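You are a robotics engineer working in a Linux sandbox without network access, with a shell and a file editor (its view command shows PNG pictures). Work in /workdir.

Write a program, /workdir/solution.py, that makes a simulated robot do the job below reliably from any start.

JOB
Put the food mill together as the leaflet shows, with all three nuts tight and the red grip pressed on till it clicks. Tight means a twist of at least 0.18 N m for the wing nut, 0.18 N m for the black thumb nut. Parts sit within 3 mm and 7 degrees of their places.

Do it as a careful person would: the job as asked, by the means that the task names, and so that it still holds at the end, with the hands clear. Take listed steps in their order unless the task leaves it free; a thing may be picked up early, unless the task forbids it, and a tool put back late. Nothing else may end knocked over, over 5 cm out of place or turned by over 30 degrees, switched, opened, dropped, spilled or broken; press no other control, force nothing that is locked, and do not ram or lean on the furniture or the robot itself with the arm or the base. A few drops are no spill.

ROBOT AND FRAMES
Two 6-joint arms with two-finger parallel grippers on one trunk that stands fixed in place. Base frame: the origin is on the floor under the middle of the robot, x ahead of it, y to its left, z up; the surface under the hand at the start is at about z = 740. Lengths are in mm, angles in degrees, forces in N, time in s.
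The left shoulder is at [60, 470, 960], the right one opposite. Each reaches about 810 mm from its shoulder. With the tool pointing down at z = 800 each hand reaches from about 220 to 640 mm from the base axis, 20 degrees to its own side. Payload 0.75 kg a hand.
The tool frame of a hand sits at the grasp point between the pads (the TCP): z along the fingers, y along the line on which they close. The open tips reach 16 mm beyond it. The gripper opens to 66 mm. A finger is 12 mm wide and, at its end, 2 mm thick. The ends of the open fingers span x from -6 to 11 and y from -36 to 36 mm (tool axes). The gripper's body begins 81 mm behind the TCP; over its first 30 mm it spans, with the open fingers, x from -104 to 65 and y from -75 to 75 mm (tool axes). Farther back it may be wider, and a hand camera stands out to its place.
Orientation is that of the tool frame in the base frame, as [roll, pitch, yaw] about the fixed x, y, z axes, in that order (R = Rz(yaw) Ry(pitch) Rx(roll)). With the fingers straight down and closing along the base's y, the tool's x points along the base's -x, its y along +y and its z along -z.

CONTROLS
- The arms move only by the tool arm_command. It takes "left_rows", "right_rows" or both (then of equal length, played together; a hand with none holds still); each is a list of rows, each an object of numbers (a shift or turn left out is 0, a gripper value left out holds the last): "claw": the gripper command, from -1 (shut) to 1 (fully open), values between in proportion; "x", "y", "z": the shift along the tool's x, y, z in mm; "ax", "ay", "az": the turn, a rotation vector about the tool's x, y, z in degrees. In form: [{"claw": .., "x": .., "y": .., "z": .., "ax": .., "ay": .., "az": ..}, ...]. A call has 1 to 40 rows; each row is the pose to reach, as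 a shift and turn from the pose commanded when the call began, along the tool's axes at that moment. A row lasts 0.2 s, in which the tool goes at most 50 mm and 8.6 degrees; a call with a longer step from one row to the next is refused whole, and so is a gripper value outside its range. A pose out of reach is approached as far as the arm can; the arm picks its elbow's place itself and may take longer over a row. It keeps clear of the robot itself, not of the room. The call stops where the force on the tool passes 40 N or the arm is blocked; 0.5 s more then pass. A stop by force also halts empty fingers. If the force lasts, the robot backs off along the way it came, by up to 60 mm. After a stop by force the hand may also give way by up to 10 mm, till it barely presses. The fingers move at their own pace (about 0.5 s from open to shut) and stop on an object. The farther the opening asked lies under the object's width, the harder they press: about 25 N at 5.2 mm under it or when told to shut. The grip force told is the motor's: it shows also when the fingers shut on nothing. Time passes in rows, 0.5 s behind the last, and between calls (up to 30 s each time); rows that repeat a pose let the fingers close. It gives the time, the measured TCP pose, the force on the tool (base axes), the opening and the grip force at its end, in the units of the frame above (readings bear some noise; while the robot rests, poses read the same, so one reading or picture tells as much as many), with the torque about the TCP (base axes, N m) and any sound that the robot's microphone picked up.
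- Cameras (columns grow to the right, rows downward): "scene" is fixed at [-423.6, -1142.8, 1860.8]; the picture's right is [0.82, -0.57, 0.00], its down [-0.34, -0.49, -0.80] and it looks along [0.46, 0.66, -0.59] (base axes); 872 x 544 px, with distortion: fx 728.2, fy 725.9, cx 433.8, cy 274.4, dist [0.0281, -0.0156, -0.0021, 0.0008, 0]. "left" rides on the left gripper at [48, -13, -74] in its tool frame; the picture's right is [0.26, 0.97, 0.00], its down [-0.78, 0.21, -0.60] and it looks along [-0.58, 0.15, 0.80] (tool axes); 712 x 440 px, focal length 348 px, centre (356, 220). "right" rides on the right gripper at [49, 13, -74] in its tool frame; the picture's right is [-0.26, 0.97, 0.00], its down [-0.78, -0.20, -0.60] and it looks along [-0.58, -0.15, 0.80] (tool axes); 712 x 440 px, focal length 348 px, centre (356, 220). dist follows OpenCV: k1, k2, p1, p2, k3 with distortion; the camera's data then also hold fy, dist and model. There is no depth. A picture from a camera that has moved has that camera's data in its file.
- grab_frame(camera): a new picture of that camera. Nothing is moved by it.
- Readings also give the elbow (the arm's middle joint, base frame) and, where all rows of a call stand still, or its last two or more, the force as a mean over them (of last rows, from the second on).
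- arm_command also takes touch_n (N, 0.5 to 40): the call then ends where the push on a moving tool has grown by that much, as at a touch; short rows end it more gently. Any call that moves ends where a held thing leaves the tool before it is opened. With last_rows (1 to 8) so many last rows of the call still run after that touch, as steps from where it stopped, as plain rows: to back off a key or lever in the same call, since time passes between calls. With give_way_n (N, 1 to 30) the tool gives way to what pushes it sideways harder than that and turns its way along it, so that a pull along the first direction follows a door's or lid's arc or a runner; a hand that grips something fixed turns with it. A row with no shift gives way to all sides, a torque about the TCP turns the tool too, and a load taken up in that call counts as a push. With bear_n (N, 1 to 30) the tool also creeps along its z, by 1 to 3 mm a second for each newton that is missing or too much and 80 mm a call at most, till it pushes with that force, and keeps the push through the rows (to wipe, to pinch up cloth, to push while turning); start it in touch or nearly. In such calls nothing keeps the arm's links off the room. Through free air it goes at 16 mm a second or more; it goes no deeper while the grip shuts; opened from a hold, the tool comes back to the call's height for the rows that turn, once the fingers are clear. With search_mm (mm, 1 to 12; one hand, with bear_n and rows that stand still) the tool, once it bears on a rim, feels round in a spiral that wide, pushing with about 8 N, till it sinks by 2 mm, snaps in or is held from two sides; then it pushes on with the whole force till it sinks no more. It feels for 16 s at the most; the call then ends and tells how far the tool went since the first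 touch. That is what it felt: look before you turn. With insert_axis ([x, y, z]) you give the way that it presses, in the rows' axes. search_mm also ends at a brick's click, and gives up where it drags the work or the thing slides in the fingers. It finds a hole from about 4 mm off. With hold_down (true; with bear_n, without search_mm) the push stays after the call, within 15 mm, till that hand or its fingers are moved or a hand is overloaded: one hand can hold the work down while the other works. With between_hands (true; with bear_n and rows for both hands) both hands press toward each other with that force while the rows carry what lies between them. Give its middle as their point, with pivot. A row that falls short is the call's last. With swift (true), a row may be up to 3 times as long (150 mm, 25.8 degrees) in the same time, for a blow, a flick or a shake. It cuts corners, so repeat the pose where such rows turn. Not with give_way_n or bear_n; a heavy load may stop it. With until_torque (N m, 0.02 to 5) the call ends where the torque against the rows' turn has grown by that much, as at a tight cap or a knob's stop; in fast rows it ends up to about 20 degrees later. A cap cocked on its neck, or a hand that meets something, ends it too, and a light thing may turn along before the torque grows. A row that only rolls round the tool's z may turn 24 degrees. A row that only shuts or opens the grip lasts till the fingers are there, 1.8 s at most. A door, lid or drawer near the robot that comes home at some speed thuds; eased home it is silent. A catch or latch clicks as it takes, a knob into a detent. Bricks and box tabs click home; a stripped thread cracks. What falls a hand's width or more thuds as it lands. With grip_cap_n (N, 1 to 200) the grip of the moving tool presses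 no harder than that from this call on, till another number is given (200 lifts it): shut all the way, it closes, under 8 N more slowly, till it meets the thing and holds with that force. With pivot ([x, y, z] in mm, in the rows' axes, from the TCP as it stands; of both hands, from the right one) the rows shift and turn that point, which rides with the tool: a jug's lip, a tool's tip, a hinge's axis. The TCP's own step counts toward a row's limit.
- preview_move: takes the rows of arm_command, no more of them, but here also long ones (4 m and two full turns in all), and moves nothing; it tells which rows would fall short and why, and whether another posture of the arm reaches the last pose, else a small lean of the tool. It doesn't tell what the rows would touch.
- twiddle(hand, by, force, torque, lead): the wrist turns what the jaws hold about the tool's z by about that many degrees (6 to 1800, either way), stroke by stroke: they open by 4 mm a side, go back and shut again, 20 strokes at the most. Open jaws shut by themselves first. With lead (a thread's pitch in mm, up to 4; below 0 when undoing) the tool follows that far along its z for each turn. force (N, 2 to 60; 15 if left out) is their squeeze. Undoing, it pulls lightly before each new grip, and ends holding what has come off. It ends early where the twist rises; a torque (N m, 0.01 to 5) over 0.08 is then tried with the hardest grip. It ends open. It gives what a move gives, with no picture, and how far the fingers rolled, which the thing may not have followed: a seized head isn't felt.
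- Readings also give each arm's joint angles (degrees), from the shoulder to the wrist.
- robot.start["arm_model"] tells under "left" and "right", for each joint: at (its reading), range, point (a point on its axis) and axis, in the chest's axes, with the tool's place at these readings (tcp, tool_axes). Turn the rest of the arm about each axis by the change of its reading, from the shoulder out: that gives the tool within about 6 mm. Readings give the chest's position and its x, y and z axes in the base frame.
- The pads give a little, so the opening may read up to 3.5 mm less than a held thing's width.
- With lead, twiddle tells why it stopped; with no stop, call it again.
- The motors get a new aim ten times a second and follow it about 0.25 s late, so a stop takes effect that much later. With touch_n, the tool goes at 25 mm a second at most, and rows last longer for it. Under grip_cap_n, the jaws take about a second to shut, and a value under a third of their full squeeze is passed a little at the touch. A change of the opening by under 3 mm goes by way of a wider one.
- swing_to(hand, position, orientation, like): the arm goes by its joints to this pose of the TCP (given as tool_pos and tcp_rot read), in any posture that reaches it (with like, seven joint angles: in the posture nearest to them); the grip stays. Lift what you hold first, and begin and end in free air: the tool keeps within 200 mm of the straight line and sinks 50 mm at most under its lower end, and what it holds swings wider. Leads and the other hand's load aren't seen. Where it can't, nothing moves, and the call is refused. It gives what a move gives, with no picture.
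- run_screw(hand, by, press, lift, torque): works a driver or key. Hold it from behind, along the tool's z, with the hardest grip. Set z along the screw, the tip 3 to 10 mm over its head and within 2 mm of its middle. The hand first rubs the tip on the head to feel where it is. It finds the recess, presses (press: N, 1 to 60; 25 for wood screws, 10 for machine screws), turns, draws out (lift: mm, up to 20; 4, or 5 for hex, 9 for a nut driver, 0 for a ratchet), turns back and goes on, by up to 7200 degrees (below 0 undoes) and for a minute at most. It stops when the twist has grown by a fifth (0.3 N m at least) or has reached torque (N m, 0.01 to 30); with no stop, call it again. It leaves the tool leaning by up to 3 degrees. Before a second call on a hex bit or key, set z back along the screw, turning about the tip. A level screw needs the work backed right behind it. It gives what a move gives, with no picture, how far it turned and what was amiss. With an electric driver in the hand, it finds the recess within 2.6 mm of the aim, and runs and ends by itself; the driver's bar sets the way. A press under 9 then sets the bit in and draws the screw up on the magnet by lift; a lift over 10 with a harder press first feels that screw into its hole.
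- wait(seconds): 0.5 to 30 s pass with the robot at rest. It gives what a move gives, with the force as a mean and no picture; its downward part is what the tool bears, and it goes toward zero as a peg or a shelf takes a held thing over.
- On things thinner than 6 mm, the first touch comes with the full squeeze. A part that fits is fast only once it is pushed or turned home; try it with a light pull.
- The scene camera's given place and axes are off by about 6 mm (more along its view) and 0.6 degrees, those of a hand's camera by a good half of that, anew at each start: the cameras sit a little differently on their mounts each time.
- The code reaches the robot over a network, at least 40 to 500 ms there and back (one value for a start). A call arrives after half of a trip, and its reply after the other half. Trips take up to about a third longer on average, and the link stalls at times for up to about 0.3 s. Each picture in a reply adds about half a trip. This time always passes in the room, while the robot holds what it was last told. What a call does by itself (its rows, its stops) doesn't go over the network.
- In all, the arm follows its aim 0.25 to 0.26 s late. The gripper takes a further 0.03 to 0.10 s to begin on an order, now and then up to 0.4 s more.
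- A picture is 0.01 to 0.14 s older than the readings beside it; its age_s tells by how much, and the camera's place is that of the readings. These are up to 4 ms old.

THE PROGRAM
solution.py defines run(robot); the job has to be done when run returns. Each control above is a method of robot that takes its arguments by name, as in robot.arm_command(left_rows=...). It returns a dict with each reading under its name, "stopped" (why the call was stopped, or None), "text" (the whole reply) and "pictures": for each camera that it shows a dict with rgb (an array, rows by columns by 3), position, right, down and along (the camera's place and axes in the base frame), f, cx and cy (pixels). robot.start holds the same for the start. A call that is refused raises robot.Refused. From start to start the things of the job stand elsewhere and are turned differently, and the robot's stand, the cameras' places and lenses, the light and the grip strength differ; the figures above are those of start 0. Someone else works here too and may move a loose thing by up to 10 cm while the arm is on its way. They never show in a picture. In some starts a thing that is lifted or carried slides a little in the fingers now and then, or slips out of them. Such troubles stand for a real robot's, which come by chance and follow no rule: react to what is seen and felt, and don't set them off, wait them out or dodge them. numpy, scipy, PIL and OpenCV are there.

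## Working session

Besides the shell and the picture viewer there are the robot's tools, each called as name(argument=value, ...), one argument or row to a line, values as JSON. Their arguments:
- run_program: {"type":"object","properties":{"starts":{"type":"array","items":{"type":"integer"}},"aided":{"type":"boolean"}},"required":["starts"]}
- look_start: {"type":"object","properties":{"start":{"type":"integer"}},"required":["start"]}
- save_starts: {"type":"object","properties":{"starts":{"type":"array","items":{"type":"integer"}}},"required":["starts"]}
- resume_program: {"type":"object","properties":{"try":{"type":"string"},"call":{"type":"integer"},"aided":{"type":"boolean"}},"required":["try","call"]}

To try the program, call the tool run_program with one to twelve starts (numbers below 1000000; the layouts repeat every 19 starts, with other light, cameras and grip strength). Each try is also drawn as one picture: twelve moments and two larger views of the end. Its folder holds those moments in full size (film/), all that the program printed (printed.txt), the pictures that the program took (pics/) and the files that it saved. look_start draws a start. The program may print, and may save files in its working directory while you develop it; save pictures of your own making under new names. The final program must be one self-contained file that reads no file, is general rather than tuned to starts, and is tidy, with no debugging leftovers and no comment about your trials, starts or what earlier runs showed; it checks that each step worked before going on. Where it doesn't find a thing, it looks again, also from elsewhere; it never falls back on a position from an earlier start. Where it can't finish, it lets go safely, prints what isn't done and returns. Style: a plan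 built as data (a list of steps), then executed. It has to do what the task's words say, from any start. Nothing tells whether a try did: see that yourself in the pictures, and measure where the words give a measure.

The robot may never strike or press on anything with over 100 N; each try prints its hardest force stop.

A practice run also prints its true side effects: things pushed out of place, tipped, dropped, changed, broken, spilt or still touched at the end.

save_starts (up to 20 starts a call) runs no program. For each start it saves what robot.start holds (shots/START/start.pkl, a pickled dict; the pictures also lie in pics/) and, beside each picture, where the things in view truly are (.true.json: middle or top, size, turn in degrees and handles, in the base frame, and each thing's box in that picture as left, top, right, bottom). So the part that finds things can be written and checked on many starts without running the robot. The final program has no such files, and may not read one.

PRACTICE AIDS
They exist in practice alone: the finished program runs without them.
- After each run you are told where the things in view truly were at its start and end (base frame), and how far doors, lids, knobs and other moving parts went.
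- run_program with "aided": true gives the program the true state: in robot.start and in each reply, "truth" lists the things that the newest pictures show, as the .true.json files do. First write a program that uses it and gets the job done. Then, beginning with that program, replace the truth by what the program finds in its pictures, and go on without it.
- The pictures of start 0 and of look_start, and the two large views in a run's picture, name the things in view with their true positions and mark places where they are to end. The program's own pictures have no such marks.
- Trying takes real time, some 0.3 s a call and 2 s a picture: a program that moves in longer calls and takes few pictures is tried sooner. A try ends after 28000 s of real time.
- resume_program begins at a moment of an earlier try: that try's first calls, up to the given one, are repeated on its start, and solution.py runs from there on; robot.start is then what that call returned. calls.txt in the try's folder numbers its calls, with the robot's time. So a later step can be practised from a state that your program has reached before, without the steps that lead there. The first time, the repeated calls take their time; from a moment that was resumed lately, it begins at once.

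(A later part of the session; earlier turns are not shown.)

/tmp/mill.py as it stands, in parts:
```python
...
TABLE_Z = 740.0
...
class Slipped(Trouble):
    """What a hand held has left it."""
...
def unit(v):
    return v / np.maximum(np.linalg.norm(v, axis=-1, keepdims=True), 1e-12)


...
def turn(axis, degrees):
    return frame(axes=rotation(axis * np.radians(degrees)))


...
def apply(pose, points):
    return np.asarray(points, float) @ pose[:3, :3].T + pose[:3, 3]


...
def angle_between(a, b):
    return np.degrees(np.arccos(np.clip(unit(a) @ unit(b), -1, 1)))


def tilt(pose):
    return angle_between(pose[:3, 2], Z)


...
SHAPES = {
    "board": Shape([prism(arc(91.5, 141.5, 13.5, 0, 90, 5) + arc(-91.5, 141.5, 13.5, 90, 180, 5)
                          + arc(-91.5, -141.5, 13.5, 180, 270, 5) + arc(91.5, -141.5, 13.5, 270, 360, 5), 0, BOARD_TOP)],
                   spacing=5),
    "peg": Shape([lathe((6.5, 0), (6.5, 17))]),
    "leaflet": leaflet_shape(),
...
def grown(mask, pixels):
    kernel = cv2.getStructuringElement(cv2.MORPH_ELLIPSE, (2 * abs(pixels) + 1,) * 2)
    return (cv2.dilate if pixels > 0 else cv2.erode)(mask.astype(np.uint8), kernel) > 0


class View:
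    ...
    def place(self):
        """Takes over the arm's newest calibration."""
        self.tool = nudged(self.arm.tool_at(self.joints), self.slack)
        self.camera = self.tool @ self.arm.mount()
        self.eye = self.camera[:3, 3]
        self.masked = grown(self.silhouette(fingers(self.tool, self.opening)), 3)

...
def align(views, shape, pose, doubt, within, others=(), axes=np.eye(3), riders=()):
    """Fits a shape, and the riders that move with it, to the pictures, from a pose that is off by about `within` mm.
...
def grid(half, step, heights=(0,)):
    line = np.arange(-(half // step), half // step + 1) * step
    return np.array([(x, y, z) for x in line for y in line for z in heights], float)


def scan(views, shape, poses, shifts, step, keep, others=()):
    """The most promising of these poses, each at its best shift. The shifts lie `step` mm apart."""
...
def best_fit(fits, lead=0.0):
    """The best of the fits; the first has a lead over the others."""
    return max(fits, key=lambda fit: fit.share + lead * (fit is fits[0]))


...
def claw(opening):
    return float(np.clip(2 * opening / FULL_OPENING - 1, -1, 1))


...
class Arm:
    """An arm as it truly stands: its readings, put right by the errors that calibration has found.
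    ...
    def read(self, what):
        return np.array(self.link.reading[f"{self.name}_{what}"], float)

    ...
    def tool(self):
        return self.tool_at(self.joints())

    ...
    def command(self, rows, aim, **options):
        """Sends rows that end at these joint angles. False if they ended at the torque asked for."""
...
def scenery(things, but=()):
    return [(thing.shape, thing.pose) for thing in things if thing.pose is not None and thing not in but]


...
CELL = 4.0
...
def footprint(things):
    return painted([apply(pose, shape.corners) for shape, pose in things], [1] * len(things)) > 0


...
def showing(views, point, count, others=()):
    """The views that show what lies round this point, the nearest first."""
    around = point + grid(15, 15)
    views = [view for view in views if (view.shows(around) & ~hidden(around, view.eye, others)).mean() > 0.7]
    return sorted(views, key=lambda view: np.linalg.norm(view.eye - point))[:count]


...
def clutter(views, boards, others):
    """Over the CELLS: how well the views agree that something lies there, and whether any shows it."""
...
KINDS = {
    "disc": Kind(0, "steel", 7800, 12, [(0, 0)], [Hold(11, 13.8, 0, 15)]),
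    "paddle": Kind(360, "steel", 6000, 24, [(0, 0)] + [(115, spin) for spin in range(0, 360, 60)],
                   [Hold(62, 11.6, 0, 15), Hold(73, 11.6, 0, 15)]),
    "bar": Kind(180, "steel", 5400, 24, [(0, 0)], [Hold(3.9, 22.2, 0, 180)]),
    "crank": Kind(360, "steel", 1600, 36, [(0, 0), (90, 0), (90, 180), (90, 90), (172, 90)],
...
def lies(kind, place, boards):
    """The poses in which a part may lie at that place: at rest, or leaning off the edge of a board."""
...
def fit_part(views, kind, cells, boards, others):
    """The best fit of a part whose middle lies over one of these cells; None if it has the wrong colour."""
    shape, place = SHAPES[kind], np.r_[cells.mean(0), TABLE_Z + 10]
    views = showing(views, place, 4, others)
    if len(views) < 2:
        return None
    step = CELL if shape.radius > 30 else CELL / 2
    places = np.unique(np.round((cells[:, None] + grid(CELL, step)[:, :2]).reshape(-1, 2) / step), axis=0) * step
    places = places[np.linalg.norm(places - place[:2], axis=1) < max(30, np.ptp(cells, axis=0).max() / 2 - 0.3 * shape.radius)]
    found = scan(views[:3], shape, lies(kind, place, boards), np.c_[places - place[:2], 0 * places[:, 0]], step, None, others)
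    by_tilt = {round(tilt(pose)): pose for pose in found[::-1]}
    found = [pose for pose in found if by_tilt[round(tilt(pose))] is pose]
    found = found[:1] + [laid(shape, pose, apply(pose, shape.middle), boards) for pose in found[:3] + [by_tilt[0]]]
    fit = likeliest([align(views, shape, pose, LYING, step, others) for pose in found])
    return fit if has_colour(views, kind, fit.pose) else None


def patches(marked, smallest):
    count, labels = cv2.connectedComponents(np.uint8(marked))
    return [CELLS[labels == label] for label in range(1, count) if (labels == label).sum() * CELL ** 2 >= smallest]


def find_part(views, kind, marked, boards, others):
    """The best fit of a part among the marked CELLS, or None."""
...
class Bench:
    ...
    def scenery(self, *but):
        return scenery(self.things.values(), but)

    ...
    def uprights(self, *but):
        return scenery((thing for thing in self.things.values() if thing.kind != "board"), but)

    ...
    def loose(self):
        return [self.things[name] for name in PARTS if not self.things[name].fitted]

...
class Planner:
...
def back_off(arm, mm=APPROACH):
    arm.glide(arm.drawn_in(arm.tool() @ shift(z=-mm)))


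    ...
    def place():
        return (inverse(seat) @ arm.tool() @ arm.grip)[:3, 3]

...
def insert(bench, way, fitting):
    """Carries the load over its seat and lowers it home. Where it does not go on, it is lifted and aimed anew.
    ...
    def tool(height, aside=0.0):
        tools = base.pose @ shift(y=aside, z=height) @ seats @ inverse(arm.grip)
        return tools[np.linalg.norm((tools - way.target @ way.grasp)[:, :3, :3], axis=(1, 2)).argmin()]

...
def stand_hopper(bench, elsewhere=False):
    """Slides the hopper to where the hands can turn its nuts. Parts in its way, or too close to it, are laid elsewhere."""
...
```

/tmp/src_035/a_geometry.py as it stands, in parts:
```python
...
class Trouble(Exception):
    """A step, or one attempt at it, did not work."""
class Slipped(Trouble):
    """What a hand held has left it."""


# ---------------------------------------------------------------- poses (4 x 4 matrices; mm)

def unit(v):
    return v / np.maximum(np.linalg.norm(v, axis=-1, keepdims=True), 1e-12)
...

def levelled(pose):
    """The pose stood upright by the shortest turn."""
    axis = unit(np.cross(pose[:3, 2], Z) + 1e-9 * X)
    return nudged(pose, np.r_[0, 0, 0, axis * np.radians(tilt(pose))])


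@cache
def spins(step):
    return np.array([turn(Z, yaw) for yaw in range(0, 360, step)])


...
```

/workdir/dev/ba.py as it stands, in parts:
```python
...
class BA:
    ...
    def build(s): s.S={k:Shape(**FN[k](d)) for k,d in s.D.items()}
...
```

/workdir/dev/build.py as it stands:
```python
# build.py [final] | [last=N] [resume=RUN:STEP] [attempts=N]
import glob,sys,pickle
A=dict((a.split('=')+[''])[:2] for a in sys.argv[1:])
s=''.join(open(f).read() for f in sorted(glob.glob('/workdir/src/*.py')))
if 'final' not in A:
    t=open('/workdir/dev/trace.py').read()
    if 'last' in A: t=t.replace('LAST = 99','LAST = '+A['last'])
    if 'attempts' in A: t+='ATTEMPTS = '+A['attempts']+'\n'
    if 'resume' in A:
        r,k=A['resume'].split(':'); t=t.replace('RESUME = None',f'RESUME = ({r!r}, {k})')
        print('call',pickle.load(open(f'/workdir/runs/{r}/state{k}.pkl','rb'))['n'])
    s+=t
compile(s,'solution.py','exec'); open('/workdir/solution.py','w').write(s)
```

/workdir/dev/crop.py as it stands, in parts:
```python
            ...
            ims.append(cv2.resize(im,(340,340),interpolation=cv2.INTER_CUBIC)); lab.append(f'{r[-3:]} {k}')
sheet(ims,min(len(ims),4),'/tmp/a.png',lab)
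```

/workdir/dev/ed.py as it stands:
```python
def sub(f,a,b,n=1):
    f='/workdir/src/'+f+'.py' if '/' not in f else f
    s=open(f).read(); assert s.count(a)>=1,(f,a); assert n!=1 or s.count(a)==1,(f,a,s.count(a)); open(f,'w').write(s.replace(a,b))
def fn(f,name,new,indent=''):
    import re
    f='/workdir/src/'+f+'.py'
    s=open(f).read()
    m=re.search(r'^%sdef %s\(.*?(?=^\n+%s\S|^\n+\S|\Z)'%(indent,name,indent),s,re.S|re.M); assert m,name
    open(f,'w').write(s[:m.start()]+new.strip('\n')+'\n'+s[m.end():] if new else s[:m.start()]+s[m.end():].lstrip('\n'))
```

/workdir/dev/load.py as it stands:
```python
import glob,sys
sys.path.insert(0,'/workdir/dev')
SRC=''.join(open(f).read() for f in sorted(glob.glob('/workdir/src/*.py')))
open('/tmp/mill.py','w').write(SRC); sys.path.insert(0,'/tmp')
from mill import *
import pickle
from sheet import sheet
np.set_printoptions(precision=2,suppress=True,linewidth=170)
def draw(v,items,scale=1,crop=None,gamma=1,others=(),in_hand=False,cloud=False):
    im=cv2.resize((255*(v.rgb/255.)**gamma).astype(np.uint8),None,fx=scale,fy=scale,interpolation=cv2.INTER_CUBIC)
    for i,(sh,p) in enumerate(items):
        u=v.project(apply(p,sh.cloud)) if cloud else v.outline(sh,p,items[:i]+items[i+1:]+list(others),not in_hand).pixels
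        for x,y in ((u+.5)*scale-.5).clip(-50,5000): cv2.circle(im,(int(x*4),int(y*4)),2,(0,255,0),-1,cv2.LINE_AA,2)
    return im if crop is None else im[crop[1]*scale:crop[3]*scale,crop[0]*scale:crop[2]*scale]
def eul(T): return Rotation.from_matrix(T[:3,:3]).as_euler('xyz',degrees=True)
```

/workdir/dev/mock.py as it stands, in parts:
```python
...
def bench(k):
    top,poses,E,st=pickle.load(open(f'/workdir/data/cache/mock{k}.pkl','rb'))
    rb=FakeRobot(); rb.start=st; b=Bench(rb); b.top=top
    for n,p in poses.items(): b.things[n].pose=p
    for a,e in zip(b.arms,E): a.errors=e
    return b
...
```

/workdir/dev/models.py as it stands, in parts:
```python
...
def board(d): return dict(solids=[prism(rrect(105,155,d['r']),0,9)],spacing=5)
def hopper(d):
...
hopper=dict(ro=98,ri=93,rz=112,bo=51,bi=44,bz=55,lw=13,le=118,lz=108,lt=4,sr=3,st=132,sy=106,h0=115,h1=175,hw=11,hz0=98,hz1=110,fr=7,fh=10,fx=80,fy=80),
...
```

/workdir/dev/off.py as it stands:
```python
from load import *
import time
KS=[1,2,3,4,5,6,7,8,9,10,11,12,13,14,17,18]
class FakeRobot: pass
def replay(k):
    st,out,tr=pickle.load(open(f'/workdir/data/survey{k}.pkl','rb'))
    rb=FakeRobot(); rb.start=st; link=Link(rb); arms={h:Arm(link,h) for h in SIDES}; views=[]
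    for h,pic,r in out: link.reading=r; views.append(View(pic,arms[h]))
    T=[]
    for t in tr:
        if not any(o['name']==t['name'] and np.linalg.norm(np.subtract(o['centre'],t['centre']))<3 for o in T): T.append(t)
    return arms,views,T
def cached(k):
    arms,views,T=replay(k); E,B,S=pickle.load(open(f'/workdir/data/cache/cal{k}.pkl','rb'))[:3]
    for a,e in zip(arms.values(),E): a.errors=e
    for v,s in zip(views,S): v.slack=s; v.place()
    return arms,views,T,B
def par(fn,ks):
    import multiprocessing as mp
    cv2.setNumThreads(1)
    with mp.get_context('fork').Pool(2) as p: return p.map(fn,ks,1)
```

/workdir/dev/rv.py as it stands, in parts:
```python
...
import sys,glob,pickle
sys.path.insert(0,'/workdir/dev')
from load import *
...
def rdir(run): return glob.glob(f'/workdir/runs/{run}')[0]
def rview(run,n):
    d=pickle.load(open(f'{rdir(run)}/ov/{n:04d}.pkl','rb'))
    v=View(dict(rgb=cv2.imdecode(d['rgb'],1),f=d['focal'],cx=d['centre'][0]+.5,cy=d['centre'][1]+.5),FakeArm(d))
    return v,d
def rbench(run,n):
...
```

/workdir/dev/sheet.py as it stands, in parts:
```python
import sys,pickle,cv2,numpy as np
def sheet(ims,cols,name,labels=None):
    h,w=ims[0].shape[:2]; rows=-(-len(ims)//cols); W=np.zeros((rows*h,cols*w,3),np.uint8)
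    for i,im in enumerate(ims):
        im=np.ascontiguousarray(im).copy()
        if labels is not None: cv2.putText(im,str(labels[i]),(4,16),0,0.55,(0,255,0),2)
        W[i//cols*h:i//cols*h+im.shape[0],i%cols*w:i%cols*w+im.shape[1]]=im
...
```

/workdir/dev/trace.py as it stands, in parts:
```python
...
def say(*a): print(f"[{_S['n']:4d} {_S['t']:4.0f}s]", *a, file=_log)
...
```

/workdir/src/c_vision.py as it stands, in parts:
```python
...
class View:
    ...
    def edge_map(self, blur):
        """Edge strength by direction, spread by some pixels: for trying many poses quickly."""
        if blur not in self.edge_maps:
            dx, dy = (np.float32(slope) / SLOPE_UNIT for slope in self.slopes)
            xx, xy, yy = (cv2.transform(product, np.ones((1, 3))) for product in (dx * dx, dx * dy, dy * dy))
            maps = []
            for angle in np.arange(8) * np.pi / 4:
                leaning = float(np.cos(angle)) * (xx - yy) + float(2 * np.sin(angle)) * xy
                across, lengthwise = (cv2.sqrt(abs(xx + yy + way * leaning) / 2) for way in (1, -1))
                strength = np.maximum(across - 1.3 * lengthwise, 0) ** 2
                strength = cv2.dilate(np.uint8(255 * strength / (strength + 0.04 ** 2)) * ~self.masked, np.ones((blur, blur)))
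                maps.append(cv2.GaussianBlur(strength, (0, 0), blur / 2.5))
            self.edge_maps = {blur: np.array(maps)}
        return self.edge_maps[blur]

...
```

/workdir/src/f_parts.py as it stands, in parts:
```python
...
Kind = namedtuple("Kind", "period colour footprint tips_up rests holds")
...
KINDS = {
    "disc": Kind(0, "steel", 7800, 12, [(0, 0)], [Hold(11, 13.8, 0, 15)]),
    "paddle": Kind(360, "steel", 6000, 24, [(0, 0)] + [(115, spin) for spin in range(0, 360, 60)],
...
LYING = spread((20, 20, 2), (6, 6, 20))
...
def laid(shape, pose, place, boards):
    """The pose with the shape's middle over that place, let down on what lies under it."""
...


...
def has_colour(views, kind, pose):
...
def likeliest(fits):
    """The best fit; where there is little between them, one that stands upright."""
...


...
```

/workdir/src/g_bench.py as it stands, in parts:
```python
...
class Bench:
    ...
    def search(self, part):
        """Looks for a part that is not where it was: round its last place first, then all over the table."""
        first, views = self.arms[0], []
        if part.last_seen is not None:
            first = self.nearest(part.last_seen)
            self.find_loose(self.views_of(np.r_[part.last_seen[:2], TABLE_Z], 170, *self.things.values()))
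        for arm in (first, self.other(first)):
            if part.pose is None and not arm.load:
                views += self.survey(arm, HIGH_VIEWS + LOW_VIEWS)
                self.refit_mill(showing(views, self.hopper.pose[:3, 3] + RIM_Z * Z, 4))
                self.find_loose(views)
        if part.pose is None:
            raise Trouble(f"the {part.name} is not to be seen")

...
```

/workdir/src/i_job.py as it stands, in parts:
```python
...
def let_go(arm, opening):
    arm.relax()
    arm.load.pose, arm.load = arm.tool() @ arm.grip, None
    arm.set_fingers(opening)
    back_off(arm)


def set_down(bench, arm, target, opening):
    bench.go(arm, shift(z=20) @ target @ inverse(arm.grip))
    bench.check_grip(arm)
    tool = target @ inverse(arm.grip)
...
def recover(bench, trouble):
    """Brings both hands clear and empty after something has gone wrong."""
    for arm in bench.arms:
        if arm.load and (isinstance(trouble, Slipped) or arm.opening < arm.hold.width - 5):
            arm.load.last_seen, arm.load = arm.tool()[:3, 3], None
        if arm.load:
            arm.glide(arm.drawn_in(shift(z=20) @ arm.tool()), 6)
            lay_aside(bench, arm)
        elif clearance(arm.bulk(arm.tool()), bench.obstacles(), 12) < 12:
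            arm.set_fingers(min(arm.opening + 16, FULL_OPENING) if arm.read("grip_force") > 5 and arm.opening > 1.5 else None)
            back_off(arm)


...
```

```bash
cd /workdir && cat dev/trace.py; grep -h "left the tool" runs/03[1-6]_*/trace.txt | cut -c1-100; grep -l "left the tool" runs/03[1-6]_*/trace.txt
```

```text
# ======== development trace (not part of the final program)
import os, pickle, time, functools, traceback
np.set_printoptions(precision=1, suppress=True, linewidth=200)
_log, _S = open("trace.txt", "w", buffering=1), dict(n=0, depth=0, pend=[], hold=0, bench=None, fits=[], truth=[], t=0, pic=0)
os.makedirs("ov", exist_ok=True)
def say(*a): print(f"[{_S['n']:4d} {_S['t']:4.0f}s]", *a, file=_log)
def _d(a, b): d = difference(a, b); return np.r_[d[:3], np.degrees(d[3:])]
def _flush():
    b = _S["bench"]
    for n, v, held in _S["pend"]:
        items = b.scenery() + ([(v.arm.load.shape, v.tool @ v.arm.grip)] if v.arm.load else [])
        im = cv2.resize(v.rgb, None, fx=2, fy=2, interpolation=cv2.INTER_CUBIC)
        for i, (sh, p) in enumerate(items):
            for x, y in (v.outline(sh, p, items[:i] + items[i + 1:]).pixels * 2 + .5).clip(-50, 5000): cv2.circle(im, (int(x * 4), int(y * 4)), 3, (0, 255, 0), -1, cv2.LINE_AA, 2)
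        cv2.imwrite(f"ov/{n:04d}.jpg", im[:, :, ::-1], [1, 85])
    _S["pend"] = []
_call = Link.call
def _mycall(self, control, **kw):
    if not _S["hold"] and _S["pend"]: _flush()
    _S["n"] += 1
    r = _call(self, control, **kw)
    _S["t"] = r.get("time", _S["t"])
    if r.get("stopped") and "torque grew" not in r["stopped"]: say("STOP", r["stopped"][:150])
    for l in r.get("text", "").splitlines():
        if l.startswith("heard"): say(l)
    if "approached as far" in r.get("text", ""): say("FAR", [l for l in r["text"].splitlines() if "approached as far" in l][0][:400])
    for h in SIDES:
        if f"{h}_force" in r and np.linalg.norm(r[f"{h}_force"]) > 22: say("force", h, r[f"{h}_force"])
    if r.get("truth"): _S["truth"] = r["truth"]
    return r
Link.call = _mycall
_look = Arm.look
def _mylook(self):
    v = _look(self); b = _S["bench"]
    if b.top is not None: _S["pend"].append((_S["n"], v, None))
    pickle.dump(dict(arm=self.name, joints=v.joints, opening=v.opening, tool=v.tool, camera=v.camera, focal=v.focal, centre=v.centre, rgb=cv2.imencode(".png", v.rgb)[1], truth=_S["truth"],
                     things={n: t.pose for n, t in b.things.items()}, load=self.load and (self.load.name, self.grip, self.taken), errors=self.errors), open(f"ov/{_S['n']:04d}.pkl", "wb"))
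    return v
Arm.look = _mylook
_align = align
def align(*a, **k):
    f = _align(*a, **k); _S["fits"].append(f); return f
def _shares(): return " ".join(f"{f.share:.2f}" for f in _S["fits"][-7:]) + (f" len{_S['fits'][-1].length:.0f}" if _S["fits"] else "")
def _wrap(owner, name, before=None, after=None, hold=False):
    fn = getattr(owner, name) if owner else globals()[name]
    @functools.wraps(fn)
    def w(*a, **k):
        s = before(*a, **k) if before else None
        if after: _S["fits"] = []
        _S["hold"] += hold
        try: r = fn(*a, **k)
        finally: _S["hold"] -= hold
        if after: after(s, r, *a, **k)
        return r
    setattr(owner, name, w) if owner else globals().__setitem__(name, w)
def _way(w): return f"{w.arm.name} cost {w.cost:.1f} hold {w.hold.height} tilt {tilt(w.start @ w.grasp @ DOWN):.0f}->{tilt(w.target @ w.grasp @ DOWN):.0f} open {w.opening:.0f}/{w.release:.0f} to {w.target[:3, 3]} t{tilt(w.target):.0f}"
_NM = {'disc': 'disc', 'paddle': 'paddle', 'bar': 'bridge', 'crank': 'mill crank', 'grip': 'grip', 'sleeve': 'sleeve', 'thumb nut': 'thumb', 'wing nut': 'wing'}
def _true(p):
    T = [t for t in _S["truth"] if _NM[p.kind] in t["name"]]
    if not T or p.pose is None: return ""
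    P = apply(p.pose, p.shape.corners); c = (P.min(0) + P.max(0)) / 2; t = min(T, key=lambda t: np.linalg.norm(t["centre"] - c))
    return f"| true-off {c - t['centre']} tilt {t['tilt']} z {t['foot_top_z']}"
_bf = best_fit
def best_fit(fits, **k):
    if traceback.extract_stack()[-2].name == "inspect": _S["ins"] = " ".join(f"{f.share:.2f}" for f in fits) + f" len{fits[0].length:.0f}"
    return _bf(fits, **k)
_wrap(Bench, "views_of", None, lambda s, r, b, p, *a: len(r) < 2 and say(" views", len(r)) or len(r) == 2 and angle_between(r[0].eye - p, r[1].eye - p) < 30 and say(f" parallax {angle_between(r[0].eye - p, r[1].eye - p):.0f}"), hold=True); _wrap(Bench, "survey", hold=True)
_wrap(Bench, "locate", lambda b, p: p.pose, lambda s, r, b, p: say("locate", p.name, p.pose[:3, 3], f"t{tilt(p.pose):.0f}", s is not None and _d(p.pose, s), _shares(), _true(p)))
_wrap(Bench, "search", lambda b, p: say("SEARCH", p.name))
_wrap(Bench, "seek_mill", lambda b: say("SEEK hopper"))
_wrap(Bench, "check_grip", lambda b, a: a.grip, lambda s, r, b, a: say(" grip", f"o{a.opening:.1f}", _d(a.grip @ shift(z=a.hold.height), s @ shift(z=a.hold.height)), f"best {max(f.share for f in _S['fits']):.2f} first {_S['fits'][0].share:.2f} len{_S['fits'][0].length:.0f}"))
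_wrap(Bench, "refit_mill", lambda b, *a: b.hopper.pose, lambda s, r, b, *a: say(" mill", r, _d(b.hopper.pose, s), _shares()))
_wrap(Bench, "follow_mill", lambda b, *a: b.hopper.pose, lambda s, r, b, *a: say(" track", True, _d(b.hopper.pose @ shift(z=140), s @ shift(z=140)), f"z{b.hopper.pose[2, 3] - TABLE_Z:.1f} best {max(f.share for f in _S['fits']):.2f} first {_S['fits'][0].share:.2f} len{_S['fits'][0].length:.0f}"))
_wrap(Bench, "track_swing", lambda b, *a: b.hopper.pose, lambda s, r, b, *a: say(" swing", _d(b.hopper.pose, s), b.hopper.pose[:2, 3], round(heading(b.hopper.pose[:3, 0])), _shares()))
_wrap(Bench, "refit_on_mill", lambda b, v, p, *a, **k: p.pose, lambda s, r, b, v, p, *a, **k: say(" on mill", p.name, _d(p.pose, s), f"best {max(f.share for f in _S['fits']):.2f} len{_S['fits'][0].length:.0f}"))
_wrap(None, "shut_on", lambda b, p, w: say("take", p.name, _way(w)))
_wrap(None, "slide_hopper", lambda b, P: say("slide", P[0, :2, 3], round(heading(P[0, :3, 0])), P[-1, :2, 3], round(heading(P[-1, :3, 0]))))
_wrap(None, "lower", None, lambda s, r, a, seat, *x: say(f" lower -> {r} {(inverse(seat) @ a.tool() @ a.grip)[2, 3]:.1f}", "F", a.read("force")))
_wrap(None, "press", None, lambda s, r, b, a, o: say("   eased", (a.tool() @ a.grip)[:3, 3], "F", a.read("force")))
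_wrap(None, "let_go", lambda a, o: say(" let go", a.load.name, (a.tool() @ a.grip)[:3, 3], f"t{tilt(a.tool() @ a.grip):.0f}"))
_wrap(None, "inspect", None, lambda s, r, b, p, *a: say(" inspect", p.name, r is not None and _d(r, np.eye(4)), _S.pop("ins", ""), _true(p)))
_wrap(None, "recover", lambda b, t: say("TROUBLE", repr(t), "".join(f" <{f.name}:{f.lineno}" for f in traceback.extract_tb(t.__traceback__)[::-1][:6])))
_wrap(Arm, "roll", None, lambda s, r, a, d, *x, **k: d > 0 and say(f"  roll {d:.0f} {r} z {a.tool()[2, 3] - TABLE_Z:.1f} o {a.opening:.1f} T {a.read('wrist_torque')[2]:.2f} F {a.read('force')}"))
_wrap(Arm, "glide", None, lambda s, r, a, t, *x: traceback.extract_stack()[-3].name == "move" and say("   low", _d(a.tool() @ a.grip, t @ a.grip), f"z {(a.tool() @ a.grip)[2, 3] - TABLE_Z:.1f} F", a.read("force")))
_wrap(Arm, "play", None, lambda s, r, a, *x: traceback.extract_stack()[-3].name == "press" and say("   press", (a.tool() @ a.grip)[:3, 3], f"t{tilt(a.tool() @ a.grip):.1f} o{a.opening:.1f} F", a.read("force"), a.read("wrist_torque")))
_wrap(Arm, "settle", None, lambda s, r, a, p, t, *x, **k: say(" settle", apply(a.tool(), p) - t))
_wrap(None, "calibrate", None, lambda s, r, *a, **k: say("calibrate", np.round(r, 2).tolist()))
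_wrap(Bench, "find_loose", None, lambda s, r, b, v: say("found", [(p.name, None if p.pose is None else (p.pose[:2, 3].round().tolist(), round(tilt(p.pose)))) for p in b.loose()]))
_carry_out = carry_out
def carry_out(bench, step):
    k = [s.title for s in PLAN].index(step.title)
    say(f"==== {k} {step.title} (cpu {time.process_time():.0f})")
    pickle.dump(dict(n=_S["n"], top=bench.top, things={n: (t.pose, t.fitted) for n, t in bench.things.items()}, arms=[(a.errors, a.aim, a.adrift, a.given_mount) for a in bench.arms]), open(f"state{k}.pkl", "wb"))
    return _carry_out(bench, step)
RESUME = None
LAST = 99
def run(robot):
    first = 0
    if RESUME:
        st = pickle.load(open(f"/workdir/runs/{RESUME[0]}/state{RESUME[1]}.pkl", "rb")); first = RESUME[1]; _S["n"] = st["n"]
        robot.start["pictures"] = {h: dict(position=[0, 0, 0], right=X, down=Y, along=Z) for h in SIDES}
    bench = _S["bench"] = Bench(robot)
    if RESUME:
        bench.top = st["top"]
        for n, (p, f) in st["things"].items(): bench.things[n].pose, bench.things[n].fitted = p, f
        for a, s in zip(bench.arms, st["arms"]): a.errors, a.aim, a.adrift, a.given_mount = s
    try:
        for step in PLAN[first:LAST]:
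            if not carry_out(bench, step):
                carry_out(bench, PLAN[-1]); print("NOT DONE:", step.title); return
        print("DONE", _S["n"], "calls", round(_S["t"]), "s, cpu", round(time.process_time()))
    except Exception:
        say(traceback.format_exc()); print(traceback.format_exc()[-600:])
    finally:
        _flush()
[ 188  330s] STOP stopped in row 1 (right hand): the held thing left the tool; the commanded pose is
[  88  178s] STOP stopped in row 6 (left hand): the held thing left the tool; the commanded pose is 
[ 145  268s] STOP stopped in row 1 (left hand): the held thing left the tool; the commanded pose is 
[  80  152s] STOP stopped in row 1 (right hand): the held thing left the tool; the commanded pose is
[ 440  874s] STOP stopped in row 7 (right hand): the held thing left the tool; the commanded pose is
[ 559 1123s] STOP stopped in row 8 (left hand): the held thing left the tool; the commanded pose is 
[ 386  797s] STOP stopped in row 15 (right hand): the held thing left the tool; the commanded pose i
runs/032_start63/trace.txt
runs/032_start90/trace.txt
runs/033_start79/trace.txt
runs/035_start121/trace.txt
runs/036_start123/trace.txt
```

```bash
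cd /workdir && export OMP_NUM_THREADS=1 OPENBLAS_NUM_THREADS=1; cat > /tmp/t.py <<'E'
import sys; sys.path.insert(0,'/workdir/dev')
from rv import *
import load
run='036_start123'
have=sorted({int(f[:4]) for f in os.listdir(rdir(run)+'/ov')})
views=[rview(run,k)[0] for k in have if 402<k<=455]
b,v,held,d=rbench(run,454)
boards, standing = b.boards(), b.uprights(*b.loose())
odds, seen = clutter(views, boards, standing)
marked = cv2.morphologyEx(np.uint8((odds > 0.5) & b.top), cv2.MORPH_OPEN, np.ones((2, 2))) > 0
im=np.dstack([odds*255,odds*255*~marked,seen*60+footprint([(b.hopper.shape,b.hopper.pose)])*60]).clip(0,255).astype(np.uint8)
cv2.imwrite('/tmp/a.png',cv2.resize(im[::-1,::-1,::-1],None,fx=4,fy=4,interpolation=cv2.INTER_NEAREST))
for cells in patches(marked,100):
    fit=fit_part(views,'crank',cells,boards,b.uprights())
    print(cells.mean(0),len(cells)*16,fit and (round(fit.share,2),round(fit.length),apply(fit.pose,SHAPES['crank'].middle),tilt(fit.pose)))
print([t for t in d['truth'] if 'mill crank' in t['name']])
E
python /tmp/t.py
```

```text
[ 326. -144.] 608 None
[383.36 115.87] 2512 (np.float64(0.04), 680, array([388.73,  83.54, 752.14]), np.float64(0.7698958896346747))
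[428.68 123.71] 656 (np.float64(0.18), 824, array([423.07,  98.16, 782.97]), np.float64(91.81878699357085))
[487.78  20.48] 2000 (np.float64(0.34), 874, array([488.09,   5.26, 753.16]), np.float64(1.5081548573225645))
[ 479.76 -350.71] 544 None
[622. -54.] 192 (np.float64(0.16), 1517, array([637.44, -56.46, 762.48]), np.float64(8.077026051753206))
[{'name': 'mill crank', 'centre': [491.0, 11.0, 749.0], 'size': [87.0, 20.0, 24.0], 'yaw': -52.0, 'tilt': 125, 'foot_top_z': [734.0, 765.0]}]
```

View /tmp/a.png

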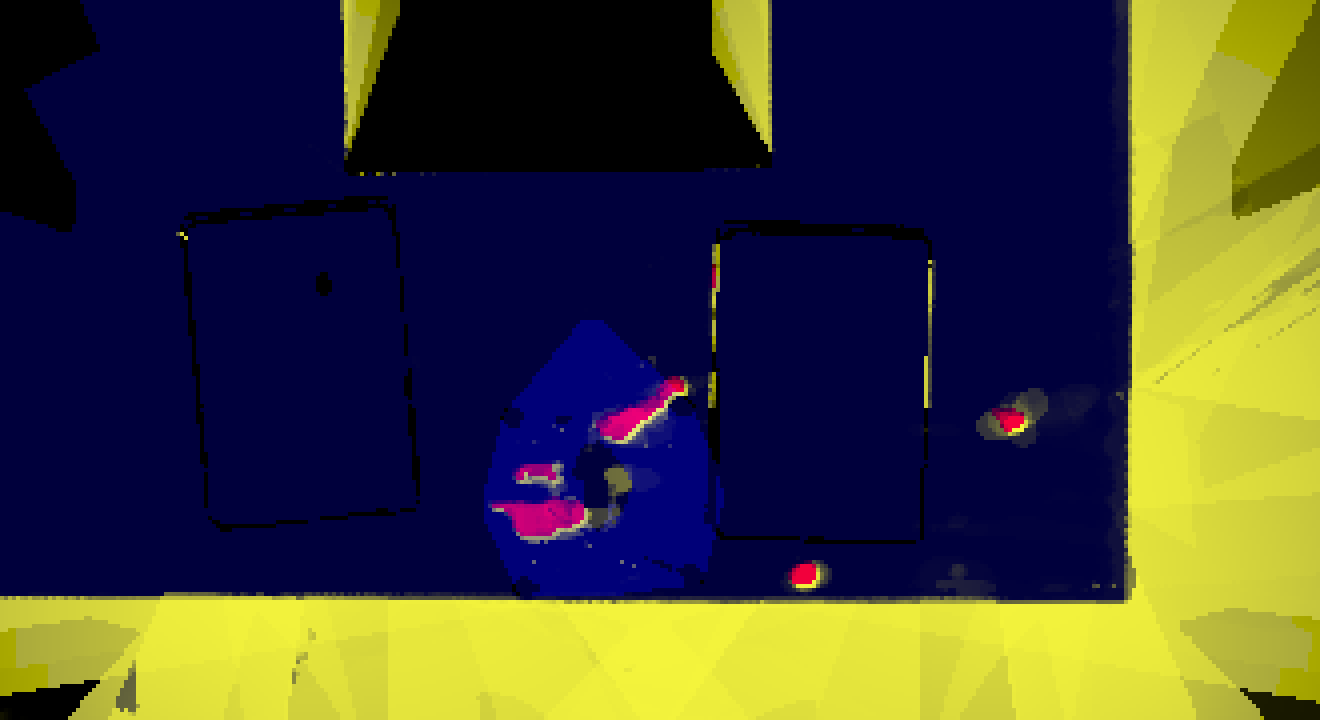

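```bash
cd /workdir && export OMP_NUM_THREADS=1 OPENBLAS_NUM_THREADS=1; cat > dev/rests.py <<'E'
import sys; sys.path.insert(0,'/workdir/dev')
from load import *
from collections import Counter
rng=np.random.default_rng(0)
for kind in KINDS:
    sh=SHAPES[kind]
    P=rng.uniform(-1,1,(60000,3))*sh.half+sh.middle
    ins=np.zeros(len(P),bool)
    for s in sh.solids: ins|=((P@s.planes[:,:3].T+s.planes[:,3])<0).all(1)
    com=P[ins].mean(0)
    C=sh.corners[ConvexHull(sh.corners).vertices]-com
    U=unit(rng.normal(size=(1500,3)))   # 'up' in the part frame
    h=lambda U:(-(U@C.T)).max(-1)
    for step in [0.1]*25+[0.04]*25+[0.015]*20+[0.004]*15:
        T=unit(U[:,None]+step*rng.normal(size=(len(U),12,3))/1.5); H=h(T); k=H.argmin(1); b=H[np.arange(len(U)),k]<h(U)
        U[b]=T[np.arange(len(U)),k][b]
    # rest = turn(X,slant)@turn(Z,spin): up = rest^T Z = turn(Z,-spin)@(0,sin,cos)
    slant=np.degrees(np.arccos(U[:,2])); spin=(90-np.degrees(np.arctan2(U[:,1],U[:,0])))%360
    per=KINDS[kind].period
    cl=[]
    for s,p,u in zip(slant,spin,U):
        p=p%per if per else 0
        u=np.array([np.sin(np.radians(s))*np.sin(np.radians(p)),np.sin(np.radians(s))*np.cos(np.radians(p)),np.cos(np.radians(s))])
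        for c in cl:
            if angle_between(c[2],u)<6 or per==180 and angle_between(c[2]*(-1,-1,1),u)<6: c[3]+=1; break
        else: cl.append([s,p,u,1])
    print(kind,'com',com.round(1),'| listed',KINDS[kind].rests)
    print('    ',[(round(c[0]),round(c[1]),f'{c[3]/15:.0f}%') for c in sorted(cl,key=lambda c:-c[3]) if c[3]>7])
E
python dev/rests.py; cat dev/drops.py
```

```text
disc com [ 0.1 -0.1  2.4] | listed [(0, 0)]
     [(180, 0, '51%'), (0, 0, '49%')]
paddle com [-2.   0.8 22. ] | listed [(0, 0), (115, 0), (115, 60), (115, 120), (115, 180), (115, 240), (115, 300)]
     [(0, 50, '38%'), (112, 289, '9%'), (115, 131, '6%'), (116, 94, '5%'), (115, 143, '5%'), (116, 112, '4%'), (115, 169, '4%'), (115, 156, '4%'), (115, 121, '3%'), (116, 70, '3%'), (114, 199, '3%'), (115, 181, '3%'), (114, 237, '2%'), (116, 56, '2%'), (116, 87, '2%'), (114, 212, '2%'), (114, 221, '2%'), (113, 263, '1%'), (116, 78, '1%'), (117, 43, '1%'), (116, 101, '1%'), (114, 250, '1%')]
bar com [ 0.3 -0.   3.9] | listed [(0, 0)]
     [(0, 0, '31%'), (180, 7, '29%'), (90, 180, '17%'), (13, 0, '3%'), (170, 0, '2%'), (36, 0, '2%'), (141, 180, '2%'), (51, 180, '2%'), (164, 0, '1%'), (124, 0, '1%'), (107, 0, '1%'), (81, 0, '1%'), (156, 0, '1%'), (101, 180, '1%'), (135, 0, '1%'), (20, 180, '1%'), (29, 180, '1%'), (59, 0, '1%'), (68, 180, '1%'), (148, 0, '1%')]
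crank com [27.6  0.1  5.9] | listed [(0, 0), (90, 0), (90, 180), (90, 90), (172, 90)]
     [(0, 173, '31%'), (90, 182, '28%'), (90, 358, '26%'), (172, 90, '13%'), (90, 90, '2%')]
grip com [-0.  -0.  21.3] | listed [(0, 0), (80, 0), (180, 0)]
     [(81, 0, '90%'), (180, 0, '6%'), (0, 0, '4%')]
sleeve com [ 0. -0. 21.] | listed [(0, 0), (90, 0)]
     [(90, 0, '89%'), (180, 0, '6%'), (0, 0, '5%')]
thumb nut com [ 0. -0.  8.] | listed [(0, 0), (92, 0), (180, 0)]
     [(90, 0, '47%'), (180, 0, '29%'), (0, 0, '24%')]
wing nut com [-0.1 -0.   6.4] | listed [(0, 0), (121, 0), (90, 25), (90, -25), (45, 90), (180, 0)]
     [(0, 141, '28%'), (121, 180, '22%'), (89, 15, '19%'), (89, 165, '19%'), (89, 0, '7%'), (180, 178, '5%')]
# drops.py STEP N [REST] : planner test for a part that has fallen near its place in a random attitude
import sys; sys.path.insert(0,'/workdir/dev')
from rv import *
import mill, time, traceback
from off import par
from pl import desc
K,N=int(sys.argv[1]),int(sys.argv[2]); ONLY=int(sys.argv[3]) if len(sys.argv)>3 else None
RUNS=sorted(os.path.basename(os.path.dirname(f)) for f in glob.glob(f'/workdir/runs/03[45]_*/state{K}.pkl'))
def sbench(run,k):
    st=pickle.load(open(f'/workdir/runs/{run}/state{k}.pkl','rb'))
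    n=min(int(f[:4]) for f in os.listdir(rdir(run)+'/ov') if int(f[:4])>st['n'])
    b,me,v=fbench(run,n)
    for name,(p,f) in st['things'].items(): b.things[name].pose,b.things[name].fitted=p,f
    me.load=None
    return b
def f(i):
    rnd=np.random.default_rng(i); run=RUNS[i%len(RUNS)]; b=sbench(run,K); F=PLAN[K].fittings[0]; p=b.things[F.part]
    if p.pose is None: return
    rests=KINDS[p.kind].rests; rests=rests[1:] or rests
    for _ in range(300):
        slant,spin=rests[rnd.integers(len(rests))] if ONLY is None else KINDS[p.kind].rests[ONLY]
        place=p.middle+np.r_[rnd.uniform(-70,70,2),0]
        pose=laid(p.shape,turn(Z,rnd.uniform(0,360))@turn(X,slant)@turn(Z,spin),place,b.boards())
        pts=apply(pose,p.shape.cloud); g=ground(pts,b.boards())
        if np.ptp(g)<1 and at_cells(b.top,pts).all() and clearance([(p.shape,pose)],b.uprights(p),3)>=3: break
    else: return
    p.pose=pose; out=[]; T0=time.time()
    def relay(b,p,w):
        if w is None: raise Trouble('STUCK')
        out.append(f'R({p.name[:5]} {w.arm.name[0]} h{w.hold.height:.0f} {tilt(w.start@w.grasp@DOWN):.0f}>{tilt(w.target@w.grasp@DOWN):.0f} t{tilt(w.target):.0f})')
        if p.kind!='crank' and tilt(w.target)>40 and min(abs(tilt(w.target)-s) for s,_ in KINDS[p.kind].rests)>.5:
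            ax=np.cross(Z,w.target[:3,2]); p.pose=laid(p.shape,turn(unit(ax),-20)@w.target,apply(w.target,p.shape.middle),b.boards()); return
        flat=frame(w.target[:3,3])@turn(Z,heading(w.target[:3,0]))
        p.pose=w.target if tilt(w.target)>40 else laid(p.shape,flat,apply(w.target,p.shape.middle),b.boards())
    def slide(b,path): out.append('S'); b.move_mill(path[-1])
    mill.relay,mill.slide_hopper=relay,slide; b.locate=lambda p:None
    res='FAIL'
    for b.failures in range(1,4):
        try:
            w=mill.choose_way(b,p,F); out.append(f'=> {w.arm.name[0]} c{w.cost:.1f} h{w.hold.height:.0f} {tilt(w.start@w.grasp@DOWN):.0f}>{tilt(w.target@w.grasp@DOWN):.0f}'); res='ok'; break
        except Trouble as e: out.append('X:'+str(e)[:14])
    print(f'{i:3d} {res} {run[-3:]} ({slant},{spin}) @{place[:2].round()} {time.time()-T0:.0f}s',' '.join(out)[:170],flush=True)
if __name__=='__main__': par(f,range(N))
```

```bash
cd /workdir && cat dev/ed.py && cp -r src /tmp/src_036 && python - <<'E'
import sys; sys.path.insert(0,'dev')
s=open('dev/trace.py').read()
add='''
DROPS = 0.0
_D = dict(rng=None, left=None, done={})
_take0, _play0 = take, Arm.play
def take(bench, part, way):
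    if _D["rng"] is None: _D["rng"] = np.random.default_rng(int(abs(bench.arms[0].errors).sum() * 1e6))
    r = _D["rng"]; _D["left"] = None
    if r.random() < DROPS * 0.3 ** _D["done"].get(part.name, 0): _D["left"] = int(r.uniform(4, 26) if r.random() < .85 else r.uniform(26, 45))
    _take0(bench, part, way)
def _myplay(self, aims, opening=None):
    names = [f.name for f in traceback.extract_stack()]
    if _D["left"] is None or not self.load or not ("travel" in names or "take" in names and "shut_on" not in names): return _play0(self, aims, opening)
    if _D["left"] > len(aims):
        _D["left"] -= len(aims); return _play0(self, aims, opening)
    k, _D["left"] = _D["left"], None
    _D["done"][self.load.name] = _D["done"].get(self.load.name, 0) + 1
    batch = (list(aims) + [aims[-1]] * 3)[:k + 2][:40]
    rows = self.rows(batch, None)
    for row in rows[-3:]: row["claw"] = claw(self.hold.width + 12)
    self.command(rows, batch[-1])
    say("DROP", self.load.name, "at", self.tool()[:3, 3], "from", self.origin[:3, 3])
    print("DROP", self.load.name)
    _play0(self, [self.aim] * 4, 0)
    self.adrift = True
    raise Slipped("dropped on purpose")
Arm.play = _myplay
RESUME = None'''
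s=s.replace('\nRESUME = None',add,1).replace('traceback.extract_stack()[-3].name == "press"','traceback.extract_stack()[-4].name == "press"')
open('dev/trace.py','w').write(s)
s=open('dev/build.py').read()
s=s.replace("    if 'resume' in A:","    if 'drops' in A: t+='DROPS = '+A['drops']+'\\n'\n    if 'resume' in A:")
open('dev/build.py','w').write(s)
E
grep -n "fit_part\|find_part\|lies(" src/*.py dev/*.py | cut -c1-170
```

```text
def sub(f,a,b,n=1):
    f='/workdir/src/'+f+'.py' if '/' not in f else f
    s=open(f).read(); assert s.count(a)>=1,(f,a); assert n!=1 or s.count(a)==1,(f,a,s.count(a)); open(f,'w').write(s.replace(a,b))
def fn(f,name,new,indent=''):
    import re
    f='/workdir/src/'+f+'.py'
    s=open(f).read()
    m=re.search(r'^%sdef %s\(.*?(?=^\n+%s\S|^\n+\S|\Z)'%(indent,name,indent),s,re.S|re.M); assert m,name
    open(f,'w').write(s[:m.start()]+new.strip('\n')+'\n'+s[m.end():] if new else s[:m.start()]+s[m.end():].lstrip('\n'))
src/f_parts.py:49:def lies(kind, place, boards):
src/f_parts.py:85:def fit_part(views, kind, cells, boards, others):
src/f_parts.py:94:    found = scan(views[:3], shape, lies(kind, place, boards), np.c_[places - place[:2], 0 * places[:, 0]], step, None, others)
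src/f_parts.py:107:def find_part(views, kind, marked, boards, others):
src/f_parts.py:111:        fit = fit_part(views, kind, cells, boards, others)
src/g_bench.py:152:                fit = find_part(views, part.kind, marked & ~grown(footprint(scenery(self.loose())), 1), boards, self.uprights())
src/g_bench.py:175:            anew = fit_part(views, part.kind, (part.middle + grid(8, CELL))[:, :2], self.boards(), others)
dev/parts.py:14:            fits.append(fit_part(views,kind,c,it[:2],others)); N+=1
dev/thumb3.py:21:        f=fit_part(views,'thumb nut',(mid+grid(8,CELL))[:,:2],b.boards(),others)
```

```bash
cd /workdir && export OMP_NUM_THREADS=1 OPENBLAS_NUM_THREADS=1; python - <<'E'
import sys; sys.path.insert(0,'dev')
from ed import *
sub('f_parts','''def lies(kind, place, boards):
    """The poses in which a part may lie at that place: at rest, or leaning off the edge of a board."""
    shape, period, rests = SHAPES[kind], KINDS[kind].period, KINDS[kind].rests
''','''def lies(kind, place, boards, propped):
    """The poses in which a part may lie at that place: at rest, leaning off the edge of a board, or propped up any way."""
    shape, period, rests = SHAPES[kind], KINDS[kind].period, KINDS[kind].rests
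    if propped:
        rests = rests + [(slant, spin) for slant in range(20, 180, 20)
                         for spin in np.arange(0, max(period, 1), 22.5 / np.sin(np.radians(slant)))]
''')
sub('f_parts','def fit_part(views, kind, cells, boards, others):','def fit_part(views, kind, cells, boards, others, propped=False):')
sub('f_parts','''    found = scan(views[:3], shape, lies(kind, place, boards), np.c_[places - place[:2], 0 * places[:, 0]], step, None, others)
''','''    shifts = np.c_[places - place[:2], 0 * places[:, 0]]
    found = scan(views[:3], shape, lies(kind, place, boards, propped), shifts, step, None, others)
''')
sub('f_parts','for pose in found[:3] + [by_tilt[0]]]','for pose in found[:6 if propped else 3] + [by_tilt[0]]]')
sub('f_parts','def find_part(views, kind, marked, boards, others):','def find_part(views, kind, marked, boards, others, propped=False):')
sub('f_parts','fit = fit_part(views, kind, cells, boards, others)','fit = fit_part(views, kind, cells, boards, others, propped)')
E
cat > /tmp/t.py <<'E'
import sys,time; sys.path.insert(0,'/workdir/dev')
from rv import *
import load
run='036_start123'
have=sorted({int(f[:4]) for f in os.listdir(rdir(run)+'/ov')})
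views=[rview(run,k)[0] for k in have if 402<k<=455]
b,v,held,d=rbench(run,454)
boards, standing = b.boards(), b.uprights(*b.loose())
odds, seen = clutter(views, boards, standing)
marked = cv2.morphologyEx(np.uint8((odds > 0.5) & b.top), cv2.MORPH_OPEN, np.ones((2, 2))) > 0
for cells in patches(marked,400):
    t=time.time(); fit=fit_part(views,'crank',cells,boards,b.uprights(),True)
    print(cells.mean(0),len(cells)*16,fit and (round(fit.share,2),round(fit.length),apply(fit.pose,SHAPES['crank'].middle),tilt(fit.pose)),time.time()-t)
E
python /tmp/t.py
```

```text
[ 326. -144.] 608 None 0.0228421688079834
[383.36 115.87] 2512 (np.float64(0.19), 414, array([400.82,  90.11, 779.49]), np.float64(63.073202861435014)) 8.977730989456177
[428.68 123.71] 656 (np.float64(0.26), 713, array([416.93,  98.24, 780.9 ]), np.float64(83.95693602846887)) 10.870615005493164
[487.78  20.48] 2000 (np.float64(0.72), 758, array([491.57,   7.95, 748.68]), np.float64(122.94908363422316)) 5.4985833168029785
[ 479.76 -350.71] 544 None 0.009454011917114258
```

```bash
cd /workdir && export OMP_NUM_THREADS=1 OPENBLAS_NUM_THREADS=1; cp /tmp/src_036/f_parts.py src/f_parts.py; python - <<'E'
import sys; sys.path.insert(0,'dev')
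from ed import *
fn('f_parts','fit_part','''
def props(kind, place, boards):
    """The poses in which a part may lie at that place if something props it up."""
    shape, period = SHAPES[kind], KINDS[kind].period
    return [laid(shape, turn(Z, yaw) @ turn(X, slant) @ turn(Z, spin), place, boards)
            for slant, yaw in product(range(20, 180, 20), range(0, 360, 12))
            for spin in np.arange(0, max(period, 1), 22.5 / np.sin(np.radians(slant)))]


def fit_part(views, kind, cells, boards, others, thorough=False):
    """The best fit of a part whose middle lies over one of these cells; None if it has the wrong colour."""
    def fit_among(poses):
        found = scan(views[:3], shape, poses, np.c_[places - place[:2], 0 * places[:, 0]], step, None, others)
        by_tilt = {round(tilt(pose)): pose for pose in found[::-1]}
        found = [pose for pose in found if by_tilt[round(tilt(pose))] is pose]
        starts = [laid(shape, pose, apply(pose, shape.middle), boards) for pose in found[:3] + [by_tilt[min(by_tilt)]]]
        return likeliest([align(views, shape, pose, LYING, step, others) for pose in found[:1] + starts])

    shape, place = SHAPES[kind], np.r_[cells.mean(0), TABLE_Z + 10]
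    views = showing(views, place, 4, others)
    if len(views) < 2:
        return None
    step = CELL if shape.radius > 30 else CELL / 2
    places = np.unique(np.round((cells[:, None] + grid(CELL, step)[:, :2]).reshape(-1, 2) / step), axis=0) * step
    places = places[np.linalg.norm(places - place[:2], axis=1) < max(30, np.ptp(cells, axis=0).max() / 2 - 0.3 * shape.radius)]
    fit = fit_among(lies(kind, place, boards))
    if thorough and fit.share < 0.55:
        fit = best_fit([fit, fit_among(props(kind, place, boards))], lead=0.1)
    return fit if has_colour(views, kind, fit.pose) else None
''')
sub('f_parts','def find_part(views, kind, marked, boards, others):','def find_part(views, kind, marked, boards, others, thorough):')
sub('f_parts','fit = fit_part(views, kind, cells, boards, others)','fit = fit_part(views, kind, cells, boards, others, thorough)')
sub('f_parts','"disc": Kind(0, "steel", 7800, 12, [(0, 0)],','"disc": Kind(0, "steel", 7800, 12, [(0, 0)],')
sub('g_bench','''                fit = find_part(views, part.kind, marked & ~grown(footprint(scenery(self.loose())), 1), boards, self.uprights())
''','''                unclaimed = marked & ~grown(footprint(scenery(self.loose())), 1)
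                fit = find_part(views, part.kind, unclaimed, boards, self.uprights(), thorough=part.last_seen is not None)
''')
sub('g_bench','(part.middle + grid(8, CELL))[:, :2], self.boards(), others)','(part.middle + grid(8, CELL))[:, :2], self.boards(), others, self.failures > 0)')
E
grep -n "last_seen" src/*.py | cut -c1-160; python /tmp/t.py
```

```text
src/e_survey.py:8:    last_seen: np.ndarray = None
src/g_bench.py:149:                part.pose, part.last_seen = fit.pose if fit.share > 0.3 else None, part.middle
src/g_bench.py:153:                fit = find_part(views, part.kind, unclaimed, boards, self.uprights(), thorough=part.last_seen is not None)
src/g_bench.py:159:        if part.last_seen is not None:
src/g_bench.py:160:            first = self.nearest(part.last_seen)
src/g_bench.py:161:            self.find_loose(self.views_of(np.r_[part.last_seen[:2], TABLE_Z], 170, *self.things.values()))
src/g_bench.py:181:            part.pose, part.last_seen = None, part.middle
src/i_job.py:91:            arm.load.last_seen, arm.load = arm.tool()[:3, 3], None
src/i_job.py:220:        part.pose, part.last_seen, part.fitted = None, seat[:3, 3], False
src/i_job.py:342:    place = part.middle if part.pose is not None else part.last_seen
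[ 326. -144.] 608 None 0.010226964950561523
[383.36 115.87] 2512 (np.float64(0.37), 435, array([374.68,  86.87, 782.09]), np.float64(58.33276909318752)) 4.817737102508545
[428.68 123.71] 656 (np.float64(0.18), 824, array([423.07,  98.16, 782.97]), np.float64(91.81878699357085)) 6.404030084609985
[487.78  20.48] 2000 (np.float64(0.72), 758, array([491.57,   7.95, 748.68]), np.float64(122.94364534225964)) 6.037029504776001
[ 479.76 -350.71] 544 None 0.009017705917358398
```

```bash
cd /workdir && export OMP_NUM_THREADS=1 OPENBLAS_NUM_THREADS=1; python - <<'E'
import sys; sys.path.insert(0,'dev')
from ed import *
sub('f_parts','''        fit = best_fit([fit, fit_among(props(kind, place, boards))], lead=0.1)
''','''        propped = fit_among(props(kind, place, boards))
        fit = propped if propped.share > max(fit.share + 0.1, 0.5) else fit
''')
sub('a_geometry','''    """What a hand held has left it."""
''','''    """What a hand held has left it."""


class Lost(Trouble):
    """A search has not found a part."""
''')
sub('g_bench','raise Trouble(f"the {part.name} is not to be seen")','raise Lost(f"the {part.name} is not to be seen")')
sub('i_job','''    """Brings both hands clear and empty after something has gone wrong."""''','''    """Brings both hands clear and empty after something has gone wrong, and bares the table under the hopper for a lost part."""''')
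sub('i_job','''            back_off(arm)


def lower''','''            back_off(arm)
    if isinstance(trouble, Lost) and bench.failures > 1:
        stand_hopper(bench, elsewhere=True)


def lower''')
s=open('src/a_geometry.py').read()
lev=s[s.index('def levelled'):s.index('@cache\ndef spins')]
open('src/a_geometry.py','w').write(s.replace(lev,''))
print(open('dev/load.py').read())
s=open('dev/pl.py').read(); i=s.index('\ndef '); open('dev/pl.py','w').write(s[:i]+'\n'+lev.strip()+s[i:])
sub('c_vision','(cv2.transform(product, np.ones((1, 3))) for product in','(cv2.transform(term, np.ones((1, 3))) for term in')
E
python dev/build.py drops=0.35
```

```text
import glob,sys
sys.path.insert(0,'/workdir/dev')
SRC=''.join(open(f).read() for f in sorted(glob.glob('/workdir/src/*.py')))
open('/tmp/mill.py','w').write(SRC); sys.path.insert(0,'/tmp')
from mill import *
import pickle
from sheet import sheet
np.set_printoptions(precision=2,suppress=True,linewidth=170)
def draw(v,items,scale=1,crop=None,gamma=1,others=(),in_hand=False,cloud=False):
    im=cv2.resize((255*(v.rgb/255.)**gamma).astype(np.uint8),None,fx=scale,fy=scale,interpolation=cv2.INTER_CUBIC)
    for i,(sh,p) in enumerate(items):
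        u=v.project(apply(p,sh.cloud)) if cloud else v.outline(sh,p,items[:i]+items[i+1:]+list(others),not in_hand).pixels
        for x,y in ((u+.5)*scale-.5).clip(-50,5000): cv2.circle(im,(int(x*4),int(y*4)),2,(0,255,0),-1,cv2.LINE_AA,2)
    return im if crop is None else im[crop[1]*scale:crop[3]*scale,crop[0]*scale:crop[2]*scale]
def eul(T): return Rotation.from_matrix(T[:3,:3]).as_euler('xyz',degrees=True)
```

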